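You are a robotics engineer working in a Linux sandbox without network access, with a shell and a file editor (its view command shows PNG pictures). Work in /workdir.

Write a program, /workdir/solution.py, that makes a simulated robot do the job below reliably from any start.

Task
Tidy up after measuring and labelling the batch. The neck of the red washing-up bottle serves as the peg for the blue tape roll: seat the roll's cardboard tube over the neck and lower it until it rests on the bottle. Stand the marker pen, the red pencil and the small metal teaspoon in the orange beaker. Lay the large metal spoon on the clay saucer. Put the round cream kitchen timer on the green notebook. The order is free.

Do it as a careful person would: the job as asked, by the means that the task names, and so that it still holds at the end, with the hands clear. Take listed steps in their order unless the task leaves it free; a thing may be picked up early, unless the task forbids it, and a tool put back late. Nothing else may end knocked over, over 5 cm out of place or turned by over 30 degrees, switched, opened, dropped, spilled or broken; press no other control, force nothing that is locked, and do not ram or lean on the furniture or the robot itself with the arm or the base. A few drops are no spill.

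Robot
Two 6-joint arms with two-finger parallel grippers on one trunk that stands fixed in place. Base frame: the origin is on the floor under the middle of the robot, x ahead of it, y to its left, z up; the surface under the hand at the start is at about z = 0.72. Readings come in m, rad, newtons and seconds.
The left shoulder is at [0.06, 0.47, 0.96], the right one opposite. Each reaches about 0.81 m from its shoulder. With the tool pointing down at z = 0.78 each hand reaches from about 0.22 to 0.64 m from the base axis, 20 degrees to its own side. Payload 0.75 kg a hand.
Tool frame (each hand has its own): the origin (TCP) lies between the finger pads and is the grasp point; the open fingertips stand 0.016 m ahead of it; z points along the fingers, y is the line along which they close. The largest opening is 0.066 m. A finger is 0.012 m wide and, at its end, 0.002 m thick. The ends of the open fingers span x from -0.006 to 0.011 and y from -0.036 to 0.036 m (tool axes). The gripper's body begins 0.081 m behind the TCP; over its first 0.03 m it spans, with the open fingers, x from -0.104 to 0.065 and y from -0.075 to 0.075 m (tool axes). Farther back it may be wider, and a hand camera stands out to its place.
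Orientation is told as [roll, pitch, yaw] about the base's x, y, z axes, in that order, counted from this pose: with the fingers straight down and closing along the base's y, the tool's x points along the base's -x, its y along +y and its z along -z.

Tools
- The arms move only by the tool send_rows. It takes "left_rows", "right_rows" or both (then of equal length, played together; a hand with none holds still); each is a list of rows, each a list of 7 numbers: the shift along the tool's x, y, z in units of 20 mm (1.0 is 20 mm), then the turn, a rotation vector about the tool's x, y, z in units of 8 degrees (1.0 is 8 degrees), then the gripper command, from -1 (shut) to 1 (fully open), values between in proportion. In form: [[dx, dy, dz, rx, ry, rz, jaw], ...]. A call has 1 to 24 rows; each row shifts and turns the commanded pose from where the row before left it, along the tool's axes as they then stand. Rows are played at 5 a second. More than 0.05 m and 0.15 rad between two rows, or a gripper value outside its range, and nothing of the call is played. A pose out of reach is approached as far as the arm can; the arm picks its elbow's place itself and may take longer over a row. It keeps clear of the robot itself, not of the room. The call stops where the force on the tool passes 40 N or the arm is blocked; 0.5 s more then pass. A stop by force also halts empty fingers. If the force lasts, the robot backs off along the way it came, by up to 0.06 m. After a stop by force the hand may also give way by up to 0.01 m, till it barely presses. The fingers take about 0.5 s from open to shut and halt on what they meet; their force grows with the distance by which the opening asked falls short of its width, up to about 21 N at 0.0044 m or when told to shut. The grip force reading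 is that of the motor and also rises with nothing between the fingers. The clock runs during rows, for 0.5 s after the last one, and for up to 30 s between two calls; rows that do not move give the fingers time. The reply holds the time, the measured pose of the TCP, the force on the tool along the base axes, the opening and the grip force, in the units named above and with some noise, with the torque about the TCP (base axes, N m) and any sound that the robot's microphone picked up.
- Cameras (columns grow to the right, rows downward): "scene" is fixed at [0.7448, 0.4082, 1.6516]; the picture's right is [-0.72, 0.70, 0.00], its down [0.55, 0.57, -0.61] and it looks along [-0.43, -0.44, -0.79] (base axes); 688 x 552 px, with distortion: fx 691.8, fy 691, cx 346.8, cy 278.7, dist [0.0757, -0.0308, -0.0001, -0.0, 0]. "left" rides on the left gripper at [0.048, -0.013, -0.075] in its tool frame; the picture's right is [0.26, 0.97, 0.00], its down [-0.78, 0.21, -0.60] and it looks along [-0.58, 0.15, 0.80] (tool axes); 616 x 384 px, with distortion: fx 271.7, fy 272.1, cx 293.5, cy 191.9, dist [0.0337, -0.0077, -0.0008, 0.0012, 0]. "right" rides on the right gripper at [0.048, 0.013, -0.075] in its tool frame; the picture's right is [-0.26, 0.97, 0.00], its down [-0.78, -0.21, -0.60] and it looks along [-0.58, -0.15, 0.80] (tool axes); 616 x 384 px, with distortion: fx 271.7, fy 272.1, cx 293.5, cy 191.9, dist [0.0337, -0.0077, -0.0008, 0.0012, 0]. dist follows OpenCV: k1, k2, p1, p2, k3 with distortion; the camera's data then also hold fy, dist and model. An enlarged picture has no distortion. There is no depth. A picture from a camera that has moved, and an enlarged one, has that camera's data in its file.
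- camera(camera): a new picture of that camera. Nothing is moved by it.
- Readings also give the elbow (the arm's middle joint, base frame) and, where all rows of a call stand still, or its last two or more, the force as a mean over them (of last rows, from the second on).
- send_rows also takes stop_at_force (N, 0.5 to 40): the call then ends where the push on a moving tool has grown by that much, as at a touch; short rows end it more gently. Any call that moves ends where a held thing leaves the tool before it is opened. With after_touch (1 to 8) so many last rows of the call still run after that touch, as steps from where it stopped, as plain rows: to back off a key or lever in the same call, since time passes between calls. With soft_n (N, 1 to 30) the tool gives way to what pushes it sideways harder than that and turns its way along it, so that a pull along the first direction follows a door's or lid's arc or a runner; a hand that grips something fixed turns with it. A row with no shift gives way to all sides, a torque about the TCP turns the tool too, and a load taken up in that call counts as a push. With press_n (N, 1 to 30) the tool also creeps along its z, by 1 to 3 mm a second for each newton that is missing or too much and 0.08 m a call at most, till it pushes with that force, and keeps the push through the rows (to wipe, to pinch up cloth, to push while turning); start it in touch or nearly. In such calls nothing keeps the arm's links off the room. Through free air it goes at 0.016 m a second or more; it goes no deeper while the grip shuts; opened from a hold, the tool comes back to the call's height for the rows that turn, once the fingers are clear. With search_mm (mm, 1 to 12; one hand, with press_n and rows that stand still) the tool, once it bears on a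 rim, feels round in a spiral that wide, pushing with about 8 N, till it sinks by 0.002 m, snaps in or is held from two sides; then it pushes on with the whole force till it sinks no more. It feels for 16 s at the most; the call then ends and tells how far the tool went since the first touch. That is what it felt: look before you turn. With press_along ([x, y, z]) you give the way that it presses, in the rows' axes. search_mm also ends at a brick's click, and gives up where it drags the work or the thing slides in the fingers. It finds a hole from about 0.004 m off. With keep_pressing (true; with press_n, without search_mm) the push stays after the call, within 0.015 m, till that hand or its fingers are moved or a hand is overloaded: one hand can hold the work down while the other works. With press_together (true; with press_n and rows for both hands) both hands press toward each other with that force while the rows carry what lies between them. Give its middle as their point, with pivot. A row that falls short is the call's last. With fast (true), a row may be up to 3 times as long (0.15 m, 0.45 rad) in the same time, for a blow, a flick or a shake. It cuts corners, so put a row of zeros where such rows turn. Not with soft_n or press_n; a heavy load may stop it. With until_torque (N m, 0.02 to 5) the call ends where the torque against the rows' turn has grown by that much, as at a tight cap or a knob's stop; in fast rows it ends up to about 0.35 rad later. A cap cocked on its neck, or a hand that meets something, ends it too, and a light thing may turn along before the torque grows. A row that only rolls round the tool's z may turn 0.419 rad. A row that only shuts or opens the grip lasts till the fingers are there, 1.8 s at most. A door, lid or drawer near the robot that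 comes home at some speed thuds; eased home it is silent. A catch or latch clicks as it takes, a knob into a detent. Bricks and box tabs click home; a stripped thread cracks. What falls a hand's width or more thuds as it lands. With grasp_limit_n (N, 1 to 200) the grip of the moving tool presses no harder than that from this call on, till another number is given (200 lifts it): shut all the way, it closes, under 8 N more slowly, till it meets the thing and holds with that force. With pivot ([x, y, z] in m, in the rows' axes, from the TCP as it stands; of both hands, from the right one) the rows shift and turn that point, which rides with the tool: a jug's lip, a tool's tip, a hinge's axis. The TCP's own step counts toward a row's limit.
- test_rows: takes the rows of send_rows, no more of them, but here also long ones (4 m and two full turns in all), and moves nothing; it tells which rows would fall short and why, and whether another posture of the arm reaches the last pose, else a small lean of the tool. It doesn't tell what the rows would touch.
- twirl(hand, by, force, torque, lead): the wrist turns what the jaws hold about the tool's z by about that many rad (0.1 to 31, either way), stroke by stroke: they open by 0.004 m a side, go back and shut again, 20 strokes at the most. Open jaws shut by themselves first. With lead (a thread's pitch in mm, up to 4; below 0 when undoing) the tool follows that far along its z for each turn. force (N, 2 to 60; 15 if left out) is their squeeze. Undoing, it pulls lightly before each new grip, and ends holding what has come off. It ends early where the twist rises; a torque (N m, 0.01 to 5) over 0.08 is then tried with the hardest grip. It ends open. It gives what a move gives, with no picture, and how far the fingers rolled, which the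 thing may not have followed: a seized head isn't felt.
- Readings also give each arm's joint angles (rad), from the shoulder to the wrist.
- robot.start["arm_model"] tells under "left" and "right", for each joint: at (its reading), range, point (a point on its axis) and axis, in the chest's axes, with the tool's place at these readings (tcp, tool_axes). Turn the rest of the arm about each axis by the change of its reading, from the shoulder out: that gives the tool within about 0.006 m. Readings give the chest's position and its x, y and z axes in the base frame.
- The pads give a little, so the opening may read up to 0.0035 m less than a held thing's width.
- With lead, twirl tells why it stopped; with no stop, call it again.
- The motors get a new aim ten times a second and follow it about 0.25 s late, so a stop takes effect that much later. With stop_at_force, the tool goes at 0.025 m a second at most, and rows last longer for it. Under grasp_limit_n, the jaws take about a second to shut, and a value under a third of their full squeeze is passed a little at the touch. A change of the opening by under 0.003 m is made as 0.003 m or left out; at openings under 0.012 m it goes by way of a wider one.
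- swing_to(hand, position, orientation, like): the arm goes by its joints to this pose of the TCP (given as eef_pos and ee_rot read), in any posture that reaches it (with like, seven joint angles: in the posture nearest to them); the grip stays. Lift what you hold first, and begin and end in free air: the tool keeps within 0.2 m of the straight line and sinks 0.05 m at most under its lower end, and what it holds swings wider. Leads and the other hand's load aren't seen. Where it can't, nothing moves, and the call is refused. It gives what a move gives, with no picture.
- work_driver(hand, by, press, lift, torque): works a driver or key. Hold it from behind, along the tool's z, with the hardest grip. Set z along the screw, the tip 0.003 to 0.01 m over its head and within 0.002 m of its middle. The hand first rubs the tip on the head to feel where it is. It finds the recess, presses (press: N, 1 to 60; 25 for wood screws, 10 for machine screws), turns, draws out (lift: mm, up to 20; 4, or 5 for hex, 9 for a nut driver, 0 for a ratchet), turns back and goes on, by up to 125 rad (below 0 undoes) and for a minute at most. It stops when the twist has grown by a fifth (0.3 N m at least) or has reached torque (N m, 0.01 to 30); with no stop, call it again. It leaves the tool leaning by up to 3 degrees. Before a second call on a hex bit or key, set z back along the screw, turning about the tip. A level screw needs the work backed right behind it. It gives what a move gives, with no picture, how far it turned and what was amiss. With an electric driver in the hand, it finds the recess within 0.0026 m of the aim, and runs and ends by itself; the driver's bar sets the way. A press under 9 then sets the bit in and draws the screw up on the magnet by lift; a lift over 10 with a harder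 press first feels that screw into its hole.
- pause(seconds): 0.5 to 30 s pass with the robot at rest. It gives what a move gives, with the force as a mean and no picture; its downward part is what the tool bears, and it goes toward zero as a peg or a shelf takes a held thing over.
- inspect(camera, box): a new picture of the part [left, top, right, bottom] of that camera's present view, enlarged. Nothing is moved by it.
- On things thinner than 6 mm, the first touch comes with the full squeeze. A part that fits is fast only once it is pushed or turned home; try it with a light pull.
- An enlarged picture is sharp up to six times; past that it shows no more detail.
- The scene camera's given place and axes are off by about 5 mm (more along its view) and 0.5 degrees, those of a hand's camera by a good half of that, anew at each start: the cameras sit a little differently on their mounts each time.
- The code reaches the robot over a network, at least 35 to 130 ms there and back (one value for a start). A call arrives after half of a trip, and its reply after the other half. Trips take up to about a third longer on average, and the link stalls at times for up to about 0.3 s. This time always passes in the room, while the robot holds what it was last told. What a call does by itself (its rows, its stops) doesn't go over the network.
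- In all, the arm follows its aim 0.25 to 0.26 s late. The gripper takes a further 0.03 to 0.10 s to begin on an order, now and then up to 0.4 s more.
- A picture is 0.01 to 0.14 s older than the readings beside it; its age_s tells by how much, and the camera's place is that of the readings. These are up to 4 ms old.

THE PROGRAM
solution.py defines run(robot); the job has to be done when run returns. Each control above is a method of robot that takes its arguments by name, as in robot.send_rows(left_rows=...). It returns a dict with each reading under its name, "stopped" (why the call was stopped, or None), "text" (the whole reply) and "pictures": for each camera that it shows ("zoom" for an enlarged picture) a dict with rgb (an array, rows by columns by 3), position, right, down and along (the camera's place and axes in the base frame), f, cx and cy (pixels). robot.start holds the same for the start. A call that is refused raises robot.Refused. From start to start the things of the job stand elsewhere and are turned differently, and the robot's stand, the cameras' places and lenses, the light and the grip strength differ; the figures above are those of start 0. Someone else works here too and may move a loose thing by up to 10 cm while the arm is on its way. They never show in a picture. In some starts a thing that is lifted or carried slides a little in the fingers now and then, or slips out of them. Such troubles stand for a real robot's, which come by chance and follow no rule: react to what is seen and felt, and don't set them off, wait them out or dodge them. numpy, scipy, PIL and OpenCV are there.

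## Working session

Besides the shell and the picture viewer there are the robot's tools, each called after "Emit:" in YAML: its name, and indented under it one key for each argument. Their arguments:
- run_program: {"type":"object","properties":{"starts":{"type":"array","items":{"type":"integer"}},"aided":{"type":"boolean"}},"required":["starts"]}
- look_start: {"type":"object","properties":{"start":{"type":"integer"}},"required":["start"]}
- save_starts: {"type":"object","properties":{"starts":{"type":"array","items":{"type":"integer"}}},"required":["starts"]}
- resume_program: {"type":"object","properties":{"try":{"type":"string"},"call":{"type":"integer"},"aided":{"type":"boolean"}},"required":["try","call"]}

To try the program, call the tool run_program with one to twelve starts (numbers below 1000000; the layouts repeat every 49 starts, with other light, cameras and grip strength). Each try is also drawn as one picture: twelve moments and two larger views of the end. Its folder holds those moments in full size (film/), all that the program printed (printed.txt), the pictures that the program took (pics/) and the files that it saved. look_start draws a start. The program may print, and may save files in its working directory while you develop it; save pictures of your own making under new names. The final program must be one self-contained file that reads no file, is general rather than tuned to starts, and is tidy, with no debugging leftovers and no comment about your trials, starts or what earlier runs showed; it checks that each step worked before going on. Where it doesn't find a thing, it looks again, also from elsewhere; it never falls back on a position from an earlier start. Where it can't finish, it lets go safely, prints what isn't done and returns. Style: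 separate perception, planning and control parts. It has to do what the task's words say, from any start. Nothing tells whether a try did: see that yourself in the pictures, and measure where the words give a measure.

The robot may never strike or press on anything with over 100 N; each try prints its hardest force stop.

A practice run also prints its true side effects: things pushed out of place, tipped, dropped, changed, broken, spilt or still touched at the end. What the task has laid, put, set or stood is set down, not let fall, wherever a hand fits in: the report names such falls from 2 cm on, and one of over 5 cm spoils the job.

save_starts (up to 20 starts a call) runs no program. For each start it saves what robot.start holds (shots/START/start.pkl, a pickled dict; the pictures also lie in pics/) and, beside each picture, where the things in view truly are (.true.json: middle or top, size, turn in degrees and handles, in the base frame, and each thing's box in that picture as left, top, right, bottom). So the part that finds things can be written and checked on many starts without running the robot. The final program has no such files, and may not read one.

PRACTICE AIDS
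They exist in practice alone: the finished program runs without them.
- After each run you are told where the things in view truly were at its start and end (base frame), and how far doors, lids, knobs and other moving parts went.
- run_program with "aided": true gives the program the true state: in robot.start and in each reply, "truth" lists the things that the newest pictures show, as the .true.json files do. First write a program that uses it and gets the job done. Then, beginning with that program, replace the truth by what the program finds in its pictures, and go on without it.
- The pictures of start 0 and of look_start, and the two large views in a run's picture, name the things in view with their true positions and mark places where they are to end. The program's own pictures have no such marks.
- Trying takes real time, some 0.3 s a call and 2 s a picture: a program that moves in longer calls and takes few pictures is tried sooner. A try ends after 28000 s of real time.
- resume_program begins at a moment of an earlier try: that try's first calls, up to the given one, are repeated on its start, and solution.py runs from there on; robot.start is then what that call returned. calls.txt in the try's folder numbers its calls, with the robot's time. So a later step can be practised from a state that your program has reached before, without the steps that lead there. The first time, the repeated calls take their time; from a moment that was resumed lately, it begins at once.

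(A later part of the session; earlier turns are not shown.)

```bash
cd /workdir; cat src/p3_find.py
```

```text
# ======================================================================================
# Perception: what the things look like
# ======================================================================================

BEAKER_FLOOR, BEAKER_RIM = 0.004, 0.115


def colour(*ways):
    """One or two sets of weights on log red, green and blue, either of which rises by about 1.5 onto a thing."""
    return np.array([ways[0], ways[-1]], float)


BLUE, GREEN, RED, ORANGE = colour([-1.5, 0, 1.5]), colour([-4, 4, 0]), colour([2.5, -2.5, 0]), colour([4, -1, -3])
PALE, BRIGHT, DARK = colour([-2.5, 0, 3.3]), colour([-0.7, 0, 3.3]), colour([-2.3, 0, 0])
METAL, CLAY, DUSTY = colour([-2.5, 0, 0], [-2, 0, 3]), colour([7, -7, 0], [2.5, 0, 0]), colour([-5, 8, 0])


def edges(at, tangent, tint, front=0.0, back=0.0, radius=0.0, span=0.0, slack=0.0):
    """Edge elements (n, 8, 3). Each shows while its front faces the eye and its back does not. With a radius it is
    the side of a rod, which a span flattens. Slack is how far the real edge may be from it."""
    sizes = np.multiply.outer(radius, EX) + np.multiply.outer(slack, EY)
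    return np.stack(np.broadcast_arrays(at, tangent, *tint, front, back, span, sizes), 1).astype(np.float32)


def border(at, face, outward, tint, crease=False, slack=0.0):
    """The border of a face: a marking on it, or a crease that shows only against what lies behind."""
    return edges(at, np.cross(face, outward), tint, face, outward * crease, slack=slack)


def rim(z, radius, tint, count=24, crease=False, slack=0.0):
    """A circle on an upward face."""
    return border(circle(count) * radius + UP * z, UP, circle(count), tint, crease, slack)


def band(z, radius, tint, toward, count=16, crease=False, slack=0.0):
    """A circle round an upright wall, where the colour ends toward the top (1) or the bottom (-1)."""
    return border(circle(count) * radius + UP * z, circle(count), UP * toward, tint, crease, slack)


def flanks(z, radius, tint, span=0.0, slack=0.0):
    """Both sides of an upright body, which may be wider along x."""
    return np.vstack([edges(np.outer(z, UP), UP * way, tint, radius=radius, span=np.multiply.outer(span, EX), slack=slack)
                      for way in (1, -1)])


def laid(elements, height):
    """Edges of an upright body after it is laid along the x axis at a height."""
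    elements[:, [0, 1, 4, 5, 6]] = elements[:, [0, 1, 4, 5, 6]] @ turn(1, np.pi / 2).T
    elements[:, 0, 2] += height
    return elements


def spot(at, inner, outer, tint, count=8):
    """A patch of colour, told from a ring round it."""
    return edges(at + circle(count) * (inner + outer) / 2, np.cross(UP, circle(count)), tint, slack=(outer - inner) / 2)


@dataclass(eq=False)
class Shape:
    """A thing in its own frame: origin on the table under its middle, x along its length."""

    outline: np.ndarray     # all its edges
    core: np.ndarray        # a few edges that look alike at every turn about the hub
    solids: list            # prisms that hold it
    hub: float = 0.0
    turns: float = 0.0      # the angle after which it looks the same again; 0 if it is round
    balls: np.ndarray = None
    region: tuple = ((0.19, -0.68), (0.78, 0.48))

    @property
    def thin(self):
        return self.turns > np.pi

    @property
    def height(self):
        return max(solid[-1] for solid in self.solids)

    @property
    def width(self):
        return norm(corners_of(self.solids)[:, :2]).max()


def spoon_shape(scale):
    x, z, half = np.array([[-88, -75, -60, -40, -20, 0, 15, 28],
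                           [2, 1.5, 3, 6, 10, 13.5, 16, 16.5],
                           [5.5, 5.7, 5.3, 4.6, 3.8, 3, 2.7, 2.9]]) * 0.001 * scale
    along = np.linspace(x[0], x[-1], 16)
    spine, width = np.c_[along, 0 * along, np.interp(along, x, z)], np.interp(along, x, half)
    ring, size = circle(24)[np.r_[:11, 14:24]], np.array([0.0298, 0.0195, 0]) * scale
    bowl, across = np.array([0.0647, 0, 0.012]) * scale, np.cross(UP, unit(ring * size[[1, 0, 2]]))
    outline = [edges(spine, EX * way, METAL, radius=0.001, span=np.outer(width - 0.001, EY), slack=slack)
               for way in (1, -1) for slack in (0, 0.004)]
    outline += [edges(bowl + ring * size, across, METAL, UP), edges(bowl + ring * size, across, DARK, UP, slack=0.006)]
    outline += [edges(np.outer(np.linspace(-0.002, 0.002, 5), EY) + [-0.0945 * scale, 0, 0.002], -EY, METAL, slack=slack)
                for slack in (0, 0.002, 0.004)]
    balls = np.vstack([np.c_[spine, width], np.c_[bowl + ring[::2] * (size - [0.005, 0.005, 0]), [0.005] * 11],
                       np.r_[bowl - UP * 0.006 * scale, 0.006 * scale]])
    solids = [prism((-0.03 * scale, 0), 0, 0.017 * scale, 0.006 * scale, half=(0.06 * scale, 0)),
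              prism(bowl, 0, 0.014 * scale, 0.02 * scale, half=(0.01 * scale, 0))]
    return Shape(np.vstack(outline), spot(bowl, 0.017 * scale, 0.034 * scale, METAL, 12), solids, bowl[0], 2 * np.pi, balls)


def stick_shape(half_length, radius, outline, hub, tint):
    along = np.linspace(radius - half_length, half_length - radius, 20)
    balls = np.c_[along, 0 * along, 0 * along + radius, 0 * along + radius]
    return Shape(laid(np.vstack(outline), radius), spot([hub, 0, radius], 0, radius + 0.008, tint),
                 [prism((0, 0), 0, 2 * radius, radius, half=(half_length - radius, 0))], hub, 2 * np.pi, balls)


def marker_shape():
    ends = [part for z, way in ((-0.0675, -1), (0.0675, 1)) for part in (
        band(z, 0.008, DARK, way, 8, crease=True), border(circle(8) * 0.008 + UP * z, UP * way, circle(8), DARK, crease=True))]
    return stick_shape(0.0675, 0.009, [
        flanks(np.linspace(-0.055, 0.014, 10), 0.0087, PALE), flanks(np.r_[-0.064, np.linspace(0.022, 0.062, 7)], 0.0093, DARK),
        band(0.0185, 0.009, DARK, -1, 12), band(-0.06, 0.009, DARK, 1, 12), *ends], 0.043, DARK)


def pencil_shape():
    return stick_shape(0.086, 0.00375, [
        flanks(np.linspace(-0.06, 0.069, 16), 0.00375, RED), band(-0.063, 0.0035, RED, -1, 8), band(0.0725, 0.0035, RED, 1, 8),
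        flanks(np.linspace(-0.084, -0.079, 3), 0.0035, colour(PALE[0], RED[0])), band(-0.077, 0.0035, RED, 1, 8)], 0.005, RED)


def bottle_shape():
    z = np.array([10, 25, 105, 115, 125, 135, 145, 160, 175, 188]) * 0.001
    wide = np.array([39, 39, 39, 39, 39, 37, 34, 27, 20, 15]) * 0.001
    deep = np.array([25, 25, 25, 25, 25, 23, 21, 18.5, 16.5, 14]) * 0.001
    outline = [flanks(z, deep, RED, wide - deep, slack=0.002), flanks([0.197, 0.2, 0.204, 0.208], 0.015, PALE),
               band(0.195, 0.015, PALE, -1), rim(0.21, 0.015, PALE, 16, crease=True)]
    solids = [prism((0, 0), 0, top, deep[k], half=(wide[k] - deep[k], 0)) for k, top in enumerate(z[5:], 4)]
    solids += [prism((0, 0), 0, 0.21, 0.0155), prism((0, 0), 0, 0.225, 0.01)]
    core = [flanks(z[2:], (wide + deep)[2:] / 2, RED, slack=0.012), flanks([0.2, 0.207], 0.015, PALE, slack=0.008)]
    return Shape(np.vstack(outline), np.vstack(core), solids, turns=np.pi)


def notebook_shape():
    half, along = np.array([0.0745, 0.105, 0]), np.linspace(-0.9, 0.9, 12)[:, None]
    sides = [border((out + along * np.cross(UP, out)) * half + UP * 0.013, UP, out, GREEN, slack=slack)
             for out in (EX, EY, -EX, -EY) for slack in (0.003, 0.012)]
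    return Shape(np.vstack(sides), spot(UP * 0.013, 0.066, 0.135, GREEN, 24), [prism((0, 0), 0, 0.013, 0.003, half=half)], turns=np.pi)


def round_shape(outline, solids, **more):
    outline = np.vstack(outline)
    return Shape(outline, outline[::2], solids, **more)


def all_shapes():
    """The things, in the order in which they are looked for: large and plain ones first."""
    wall, lit, deep = np.linspace(0.01, 0.105, 10), colour(ORANGE[0], -DARK[0]), colour(ORANGE[0], 1.5 * DARK[0])
    return {
        "bottle": bottle_shape(),
        "vinegar": round_shape(
            [band(0.178, 0.093, BLUE, -1, 48, slack=0.006), band(0.247, 0.093, BLUE, 1, 48, slack=0.006),
             rim(0.39, 0.026, PALE, crease=True, slack=0.004), flanks([0.365, 0.375, 0.385], 0.026, PALE, slack=0.004)],
            [prism((0, 0), 0, 0.33, 0.096), prism((0, 0), 0, 0.36, 0.07), prism((0, 0), 0, 0.39, 0.03)],
            region=((0.64, -0.46), (0.86, -0.11))),
        "basin": round_shape(
            [rim(0.105, 0.16, BLUE * 2, 64, slack=0.008), rim(0.105, 0.13, PALE, 32, slack=0.045)],
            [prism((0, 0), 0, 0.11, 0.165), prism((0, 0), 0, 0.15, 0.12)], region=((0.6, -0.74), (0.82, -0.4))),
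        "beaker": round_shape(
            [rim(0.115, 0.044, lit, 32, crease=True), flanks(wall, 0.0355 + 0.074 * wall, lit),
             band(0, 0.0355, lit, -1, crease=True), rim(0.115, 0.0415, deep, 24)],
            [prism((0, 0), 0, 0.06, 0.04, hole=0.033), prism((0, 0), 0.06, 0.115, 0.044, hole=0.039)]),
        "timer": round_shape(
            [edges(circle(40) * 0.024 + UP * 0.053, np.cross(UP, circle(40)), BRIGHT, back=circle(40), radius=0.006),
             spot(UP * 0.06, 0.015, 0.042, BRIGHT, 16), flanks([0.01, 0.02, 0.03, 0.04, 0.045, 0.05], 0.0305, colour(BRIGHT[0], DARK[0])),
             band(0.0358, 0.031, DARK, 1, 16)],
            [prism((0, 0), 0, 0.06, 0.031)],
            balls=np.vstack([np.c_[circle(8) * 0.016 + UP * z, [0.015] * 8] for z in (0.015, 0.045)])),
        "tape": round_shape(
            [rim(0.025, 0.056, BLUE, 32, crease=True), rim(0.025, 0.041, -BLUE, 32), flanks([0.006, 0.019], 0.056, BLUE),
             band(0, 0.056, BLUE, -1, 32, crease=True)],
            [prism((0, 0), 0, 0.025, 0.056, hole=0.038)],
            balls=np.vstack([np.c_[circle(24) * 0.047 + UP * z, [0.009] * 24] for z in (0.007, 0.018)])),
        "saucer": round_shape(
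            [rim(0.026, 0.075, CLAY, 48), rim(0.026, 0.075, CLAY, 24, slack=0.012), rim(0.006, 0.06, DUSTY, 24, crease=True)],
            [prism((0, 0), 0, 0.028, 0.075, hole=0.062)]),
        "notebook": notebook_shape(),
        "marker": marker_shape(),
        "pencil": pencil_shape(),
        "spoon": spoon_shape(1.0),
        "teaspoon": spoon_shape(0.741)}


# ======================================================================================
# Perception: finding things
# ======================================================================================

CHANCE_FIT, CLEAR_FIT = 0.3, 0.72
RELUCTANCE = 2.0        # evidence that it takes to believe in a shift of 1 m


def astride(view, elements, poses, gap):
    """For each pose and edge, a point just inside and one just outside of it, and whether it faces the view."""
    at, tangent, _, _, front, back, span, sizes = np.moveaxis(elements, 1, 0)
    poses = np.float32(poses)
    sight = np.float32(apply(inverse(poses), view.eye[None])) - at
    across = np.cross(tangent, sight)
    distance = np.sqrt(np.einsum("kni,kni->kn", across, across)) + np.float32(1e-6)
    across /= distance[..., None]
    radius = sizes[:, 0] + np.abs(along_each(across, span))
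    shows = (along_each(sight, front) >= 0) & (along_each(sight, back) <= 0) & (distance > 1.3 * radius)
    radius /= np.sqrt(np.maximum(1 - (radius / distance) ** 2, 0.4))
    gap = np.maximum(np.maximum(sizes[:, 1], np.float32(gap)), distance * np.float32(1.2 / view.focal[0]))
    offsets = np.stack([np.where(radius > 0, np.maximum(radius - gap, 0), -gap), radius + gap])
    return apply(poses, at + across * offsets[..., None]), shows


def contrasts(view, elements, poses, gap):
    """For each pose and edge, how clearly (-1 to 1) the view shows that edge, and whether it could."""
    points, shows = astride(view, elements, poses, gap)
    tones, seen = view.tones_at(points)
    step = tones[0] - tones[1]
    rise = 2.5 * (norm(step) - 0.1) if view.any_colour else np.maximum(*(along_each(step, elements[:, k]) for k in (2, 3)))
    return np.tanh(rise), shows & seen[0] & seen[1]


def along_each(vectors, directions):
    return np.einsum("kni,ni->kn", vectors, directions)


def evidence(views, elements, poses, gap):
    """How much better than by chance the views show the edges at each pose, and how much of them they could show.
    A view counts by its sharpness at that place."""
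    total, shown = np.zeros((2, len(poses)))
    middles = apply(poses, np.float64(elements[:, 0].mean(0, keepdims=True)))[:, 0]
    extent = norm(np.ptp(elements[:, 0], axis=0)) / 2
    for view in views:
        pixel = norm(middles - view.eye) / view.focal[0]
        beside = np.abs(view.project(middles) - view.size / 2) - view.size / 2
        inside = np.flatnonzero(beside.max(1) < 1.5 * extent / pixel)
        for part in np.array_split(inside, len(inside) // 1500 + 1) if len(inside) else ():
            clear, seen = contrasts(view, elements, poses[part], gap)
            weight = 1.3 / (1 + (pixel[part] / max(0.001, 0.012 * extent)) ** 2)
            total[part] += weight * ((clear - CHANCE_FIT) * seen).mean(1)
            shown[part] += weight * seen.mean(1)
    return total, shown


@dataclass
class Sighting:
    T: np.ndarray
    evidence: float
    shown: float

    @property
    def fit(self):
        """Mean clearness of the edges that could be seen; it is low where few could."""
        return self.evidence / max(self.shown, 0.35) + CHANCE_FIT


def judge(shape, views, T):
    return Sighting(T, *(part[0] for part in evidence(views, shape.outline, T[None], 0.002)))


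def displacement(shape, A, B):
    """How far the ends of a thing are apart between poses, on average."""
    ends = np.array([EX, -EX, EY, -EY])[:2 if shape.turns else 4] * shape.width
    return norm(apply(A, ends) - apply(B, ends)).mean(-1)


def polish(shape, views, T, moves, size=0.003):
    """Climb to the best fitting pose near T. Moves (n, 6) are the ways in which it may change, each about 1 m long."""
    steps = np.array([np.zeros(len(moves)), *np.eye(len(moves)), *-np.eye(len(moves)),
                      *np.random.default_rng(0).normal(0, 0.8, (8 * len(moves), len(moves)))]) @ moves
    start = T
    for scale in size * 0.5 ** np.arange(int(np.log2(size / 0.0003)) + 1):
        for _ in range(6):
            poses = T @ pose(from_rotvec(steps[:, :3] * scale), steps[:, 3:] * scale)
            total, shown = evidence(views, shape.outline, poses, max(scale, 0.0012))
            best = np.argmax(total - RELUCTANCE * displacement(shape, poses, start))
            T = poses[best]
            if best == 0:
                break
    return Sighting(T, total[best], shown[best])


def level_moves(shape, T):
    """Shifts over the table and, unless it is round, turns about the vertical, in the axes of a thing at pose T."""
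    x, y, z = T[:3, :3]
    return np.array([np.r_[0 * x, x], np.r_[0 * y, y], np.r_[z / shape.width, 0 * z]])[:3 if shape.turns else 2]


def best_of(values, count):
    return np.argsort(-values)[:count]


def likeliest(shape, views, poses, count=4):
    """A few distinct poses, out of many, that fit the views best."""
    if len(poses) > 3000:
        poses = poses[best_of(evidence(views, shape.outline[::3], poses, 0.004)[0], 2000)]
    poses, found = poses[best_of(evidence(views, shape.outline, poses, 0.003)[0], 2000)], []
    while len(poses) and len(found) < count:
        found.append(poses[0])
        marks = apply(poses, np.outer([-1, 1], EX if shape.turns else UP) * 0.05)
        poses = poses[norm(marks - marks[0]).max(1) > 0.012]
    return found


def level_poses(shape, views, spots):
    """Poses worth trying for a thing that stands or lies as usual, with its hub on one of the spots."""
    spots = spots[best_of(evidence(views, shape.core, shift(spots - EX * shape.hub), 0.004)[0], 600)]
    yaws = np.arange(0, shape.turns + 1e-6, 0.06)
    return (pose(turn(2, yaws), spots[:, None]) @ shift(-EX * shape.hub)).reshape(-1, 4, 4)


def strongest(sightings):
    return max(sightings, key=lambda sighting: sighting.evidence)


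def search(shape, leading, views, spots):
    """The best sighting of a thing on a level. The leading views propose and all views judge."""
    if not len(spots):
        return Sighting(np.eye(4), 0.0, 0.0)
    starts = likeliest(shape, leading, level_poses(shape, leading, spots))
    best = strongest(polish(shape, views, T, level_moves(shape, T)) for T in starts)
    if shape.thin:
        T = best.T @ pose(turn(2, np.pi), 2 * shape.hub * EX)
        return strongest([best, polish(shape, views, T, level_moves(shape, T))])
    return best


def search_in_hand(shape, views, tool, hold):
    """The hold of a thing that may have slid or swung between the pads. It takes clear evidence to change it."""
    pads = shift([0.0025, 0, 0.012])
    axes, centre = hold[:3, :3], (inverse(hold) @ pads)[:3, 3]
    moves = np.vstack([np.c_[np.zeros((3, 3)), axes * [[1], [0.5], [1]]], np.r_[axes[1], np.cross(centre, axes[1])] / (2 * shape.width)])
    best = polish(shape, views, tool @ hold, moves, 0.0015)
    if best.fit < CLEAR_FIT:
        swing, across, along = combinations(np.arange(-0.72, 0.73, 0.03), np.arange(-0.006, 0.007, 0.003), np.arange(-0.018, 0.019, 0.003))
        lengthwise = unit(hold[:3, 0] * [1, 0, 1]) if shape.turns else EX
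        slides = np.outer(along, lengthwise) + np.outer(across, np.cross(EY, lengthwise))
        poses = tool @ pads @ pose(turn(1, swing), np.zeros(3)) @ shift(slides) @ inverse(pads) @ hold
        other = strongest(polish(shape, views, T, moves) for T in likeliest(shape, views, poses, 3))
        best = other if other.fit > best.fit + 0.2 else best
    return inverse(tool) @ best.T if best.fit > CLEAR_FIT else hold
```

```bash
cd /workdir; cat src/p3_world.py; cat dev/t59.py
```

```text
# ======================================================================================
# Perception: the state of the table
# ======================================================================================

BYSTANDERS = ("vinegar", "basin")
FAR_SIDE = prism((0.95, 0), TABLE, 0.95, 0.01, half=(0.2, 1.0))


def around(point, reach):
    """Spots on the level of a point, round it."""
    return raster(point[:2] - reach, point[:2] + reach, 0.004, point[2]).reshape(-1, 3)


class World:
    """Where each thing is thought to be. A doubted one was not seen there at the last look.
    Lists of views begin with one of the scene camera."""

    SURE, LIKELY, POSSIBLE = 0.62, 0.52, 0.42

    def __init__(self):
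        self.shapes = all_shapes()
        self.things = [name for name in self.shapes if name not in BYSTANDERS]
        self.poses, self.hosts, self.doubted = {}, {}, set()
        self.witnesses = {}     # views that show a thing where it is
        self.last_seen = {}     # the latest scene view that showed it
        self.rests = {}         # the poses, in its host's frame, that it may have come to rest in
        self.suspected = {}     # the hosts of things that seem to have missed them
        self.bad_grasps = {name: [] for name in self.things}    # holds that the hand failed to get
        self.false_alarms = dict.fromkeys(self.shapes, 0)
        self.unexplored = {name for name, shape in self.shapes.items() if shape.height > 0.1}

    def solids(self, name):
        shape, T = self.shapes[name], self.poses[name]
        return placed(shape.solids, T) if T[2, 2] > 0.995 or shape.balls is None else as_prisms(carried(T, shape.balls))

    def obstacles(self, side, without=()):
        """All that an arm must not touch: also the other arm at rest, and wherever a tall thing may stand unseen."""
        prisms = [FAR_SIDE, prism((0.04, -0.47 if side == "left" else 0.47), 1.0, 1.35, 0.09, half=(0.17, 0))]
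        for name in self.unexplored - set(self.poses):
            shape = self.shapes[name]
            low, high = np.array(shape.region)
            prisms.append(prism((low + high) / 2, TABLE, TABLE + shape.height, shape.width, half=(high - low) / 2))
        return prisms + [solid for name in self.poses if name not in without for solid in self.solids(name)]

    def unobscured(self, name, views, host=None):
        """The views without what other things hide. A host that the thing rests on, or is about to, hides nothing of it."""
        open_to = {name, host} | self.doubted.difference(self.hosts)
        solids = [corners_of(self.solids(other)) for other in self.poses if other not in open_to]
        return [view.blocked_by(solids) for view in views]

    def knows(self, name):
        return name in self.poses and name not in self.doubted

    def done(self, chore):
        return self.hosts.get(chore.thing) == chore.host and self.knows(chore.thing)

    def believe(self, name, T, views):
        """Take the pose that these views show; what rests on the thing goes along."""
        for guest in [guest for guest, host in self.hosts.items() if host == name]:
            self.poses[guest] = T @ inverse(self.poses[name]) @ self.poses[guest]
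        self.poses[name], self.last_seen[name] = T, views[0]
        self.witnesses[name] = views[:1] + [view for view in views[1:] if judge(self.shapes[name], [view], T).shown > 0.1][:10]
        self.doubted.discard(name)

    def suppose(self, name, T):
        """A thing has been let go on the table, as yet unseen."""
        self.poses[name], self.witnesses[name] = T, []
        self.hosts.pop(name, None)

    def suppose_on(self, name, host, rests):
        """A thing has been let go on its host, as yet unseen."""
        self.suppose(name, self.poses[host] @ rests[0])
        self.hosts[name], self.rests[name] = host, rests

    def undisturbed(self, name, view, T):
        """Whether a scene view shows the edges of a thing at pose T just as they were when the thing was last seen."""
        points, shows = astride(view, self.shapes[name].outline, T[None], 0.001)
        differs, seen = changes(view, self.last_seen[name], points.mean(0)[shows])
        return seen.mean() > 0.3 and differs[seen].mean() < 0.2

    def plausible(self, name, views, spots):
        """Thin things are easily mistaken: they are sought only clear of the others, and where the scene has changed.
        Where the scene camera does not see, it takes a hand's camera."""
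        shape = self.shapes[name]
        if not shape.thin:
            return spots
        others = [solid for other in self.poses if other != name and self.knows(other) for solid in self.solids(other)]
        points = spots + UP * 0.008
        keep = (distance_to(others, points) > 0.6 * shape.solids[-1][5]) & np.any([view.sees(points) for view in views], 0)
        if name in self.last_seen:
            differs, seen = changes(views[0], self.last_seen[name], points)
            keep &= differs | ~seen
        return spots[keep]

    def track(self, name, views, follow=True):
        """See whether a thing is still in its place. If it is near there instead, follow it or else doubt it."""
        shape, T, views = self.shapes[name], self.poses[name], self.unobscured(name, views)
        if self.undisturbed(name, views[0], T):
            self.false_alarms[name] += name in self.doubted
        else:
            here, patience = judge(shape, views, T), 0.15 * self.false_alarms[name]
            if here.shown < 0.25:
                return
            other = self.nearby(name, views)
            here = other if displacement(shape, T, other.T) < 0.004 and other.fit > here.fit else here
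            moved = other.fit > max(here.fit + 0.12 + patience, self.LIKELY)
            if moved and follow:
                return self.believe(name, other.T, views)
            if moved or here.fit < self.POSSIBLE - patience:
                return self.doubted.add(name)
        self.doubted.discard(name)
        if len(views) > 1:
            self.poses[name] = polish(shape, self.witnesses[name] + views, T, level_moves(shape, T), 0.0015).T
            self.witnesses[name] = self.witnesses[name][:12] + views[1:]

    def nearby(self, name, views):
        """The best sighting of a thing that may have slid."""
        shape, T = self.shapes[name], self.poses[name]
        spots = self.plausible(name, views, around(apply(T, shape.hub * EX[None])[0], 0.13))
        best = strongest([polish(shape, views, T, level_moves(shape, T)), search(shape, views, views, spots)])
        return self.unturned(name, views, best)

    def unturned(self, name, views, sighting):
        """A bulky thing keeps its turn, unless the views speak against that."""
        shape, T = self.shapes[name], self.poses[name]
        slid = polish(shape, views, pose(T[:3, :3], sighting.T[:3, 3]), level_moves(shape, T)[:2])
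        return judge(shape, views, slid.T if slid.fit > sighting.fit - 0.06 and not shape.thin else sighting.T)

    def refine(self, name, views):
        """Place a thing exactly by views from several sides. If they do not bear it out, the sighting was false."""
        shape, host = self.shapes[name], self.suspected.pop(name, None)
        views = self.unobscured(name, views, self.hosts.get(name))
        best = search(shape, views, views, around(apply(self.poses[name], shape.hub * EX[None])[0], 0.025))
        if best.fit > (self.SURE if host else self.LIKELY):
            self.believe(name, self.unturned(name, views, best).T, views)
        elif host:
            self.suppose_on(name, host, self.rests[name])
        elif shape.thin:
            del self.poses[name], self.last_seen[name]
        else:
            self.doubted.add(name)

    def find(self, name, views, least=LIKELY):
        """Search the table for a thing; the first view leads, and if that will not do, all of them."""
        shape, views = self.shapes[name], self.unobscured(name, views)
        spots = self.plausible(name, views, raster(*shape.region, 0.008 if name in BYSTANDERS else 0.004).reshape(-1, 3))
        best = search(shape, views[:1], views, spots)
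        if len(views) > 1 and (best.fit < self.SURE or name in BYSTANDERS):
            best = strongest([best, search(shape, views, views, spots)])
        if best.fit > least and not (shape.thin and name in self.last_seen and self.undisturbed(name, views[0], best.T)):
            self.hosts.pop(name, None)
            self.believe(name, best.T, views)

    def confirm(self, name, views):
        """See whether a thing rests on its host. In the beaker little of it shows, so it must not lie elsewhere."""
        shape, host = self.shapes[name], self.hosts[name]
        open_views = self.unobscured(name, views, host)
        if host == "beaker":
            self.find(name, views, self.SURE)
            if name not in self.hosts:
                self.suspected[name] = host
        elif not (self.witnesses[name] and self.undisturbed(name, open_views[0], self.poses[name])):
            best = strongest(polish(shape, open_views, T, level_moves(shape, T), 0.006) for T in self.poses[host] @ self.rests[name])
            if best.fit > self.POSSIBLE:
                self.believe(name, best.T, open_views)
            else:
                self.doubted.add(name)

    def survey(self, views, names):
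        """Check these things against views of the whole table, and search for those that are missing."""
        for name in sorted(names, key=lambda name: name in self.hosts):
            if name in self.hosts:
                self.confirm(name, views)
            elif name in self.poses:
                self.track(name, views)
            if self.knows(name):
                self.last_seen[name] = self.unobscured(name, views[:1], self.hosts.get(name))[0]
            else:
                self.find(name, views)
"""in-hand search on all recorded looks: near vs wide"""
from lib import *
import os,sys
SH=all_shapes();CEN={'timer':0.017,'tape':0.0125,'spoon':0.0085,'teaspoon':0.0065,'marker':0.009,'pencil':0.00375};HOST={c.thing:c.host for c in all_chores()}
def looks(pats):
    for run in sorted(sum((glob.glob('/workdir/runs/'+p) for p in pats),[])):
        run=os.path.basename(run);D=load_dump(run);back=None
        for n,e in enumerate(D):
            if e['held'] is None and e['views'][0]['source'][0]=='scene' and len(e['views'])!=2: back=e['views'][0]
            if e['kind']!='hand': continue
            w=world_of(e);name=e['held'];host=HOST[name]
            views=w.unobscured(name,[unpack(e['views'][0]).since(unpack(back)),unpack(e['views'][1]).colour_blind()],host)
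            tool=min(e['tools'].values(),key=lambda T:norm(T[:3,3]-unpack(e['views'][1]).eye))
            t,h=e['truth'][NAMES[name]],e['truth'][NAMES[host]];c=t['centre']+(w.poses[host][:3,3]-h['centre'])*[1,1,0]
            yield run,n,name,views,tool,e['hold'],(lambda T,c=c,name=name:1000*norm(c-apply(T,UP[None]*CEN[name])[0]))
def both(shape,views,tool,hold):
    pads = shift([0.0025, 0, 0.012])
    axes, centre = hold[:3, :3], (inverse(hold) @ pads)[:3, 3]
    moves = np.vstack([np.c_[np.zeros((3, 3)), axes * [[1], [0.5], [1]]], np.r_[axes[1], np.cross(centre, axes[1])] / (2 * shape.width)])
    best = polish(shape, views, tool @ hold, moves, 0.0015)
    reach=(-0.018,0.019) if shape.thin else (-0.75*shape.height,0.007)
    swing, across, along = combinations(np.arange(-0.72, 0.73, 0.03), np.arange(-0.006, 0.007, 0.003), np.arange(*reach, 0.003))
    lengthwise = unit(hold[:3, 0 if shape.thin else 2] * [1, 0, 1])
    slides = np.outer(along, lengthwise) + np.outer(across, np.cross(EY, lengthwise))
    poses = tool @ pads @ pose(turn(1, swing), np.zeros(3)) @ shift(slides) @ inverse(pads) @ hold
    return best,strongest(polish(shape, views, T, moves) for T in likeliest(shape, views, poses, 3))
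if __name__=='__main__':
  for run,n,name,views,tool,hold,err in looks(sys.argv[1:]):
    a,b=both(SH[name],views,tool,hold);d=displacement(SH[name],a.T,b.T)
    print(run,n,name,'near %.2f ev %.2f sh %.2f err %.0f | wide %.2f ev %.2f sh %.2f err %.0f | apart %.0f'%(a.fit,a.evidence,a.shown,err(a.T),b.fit,b.evidence,b.shown,err(b.T),1000*d),flush=True)
```

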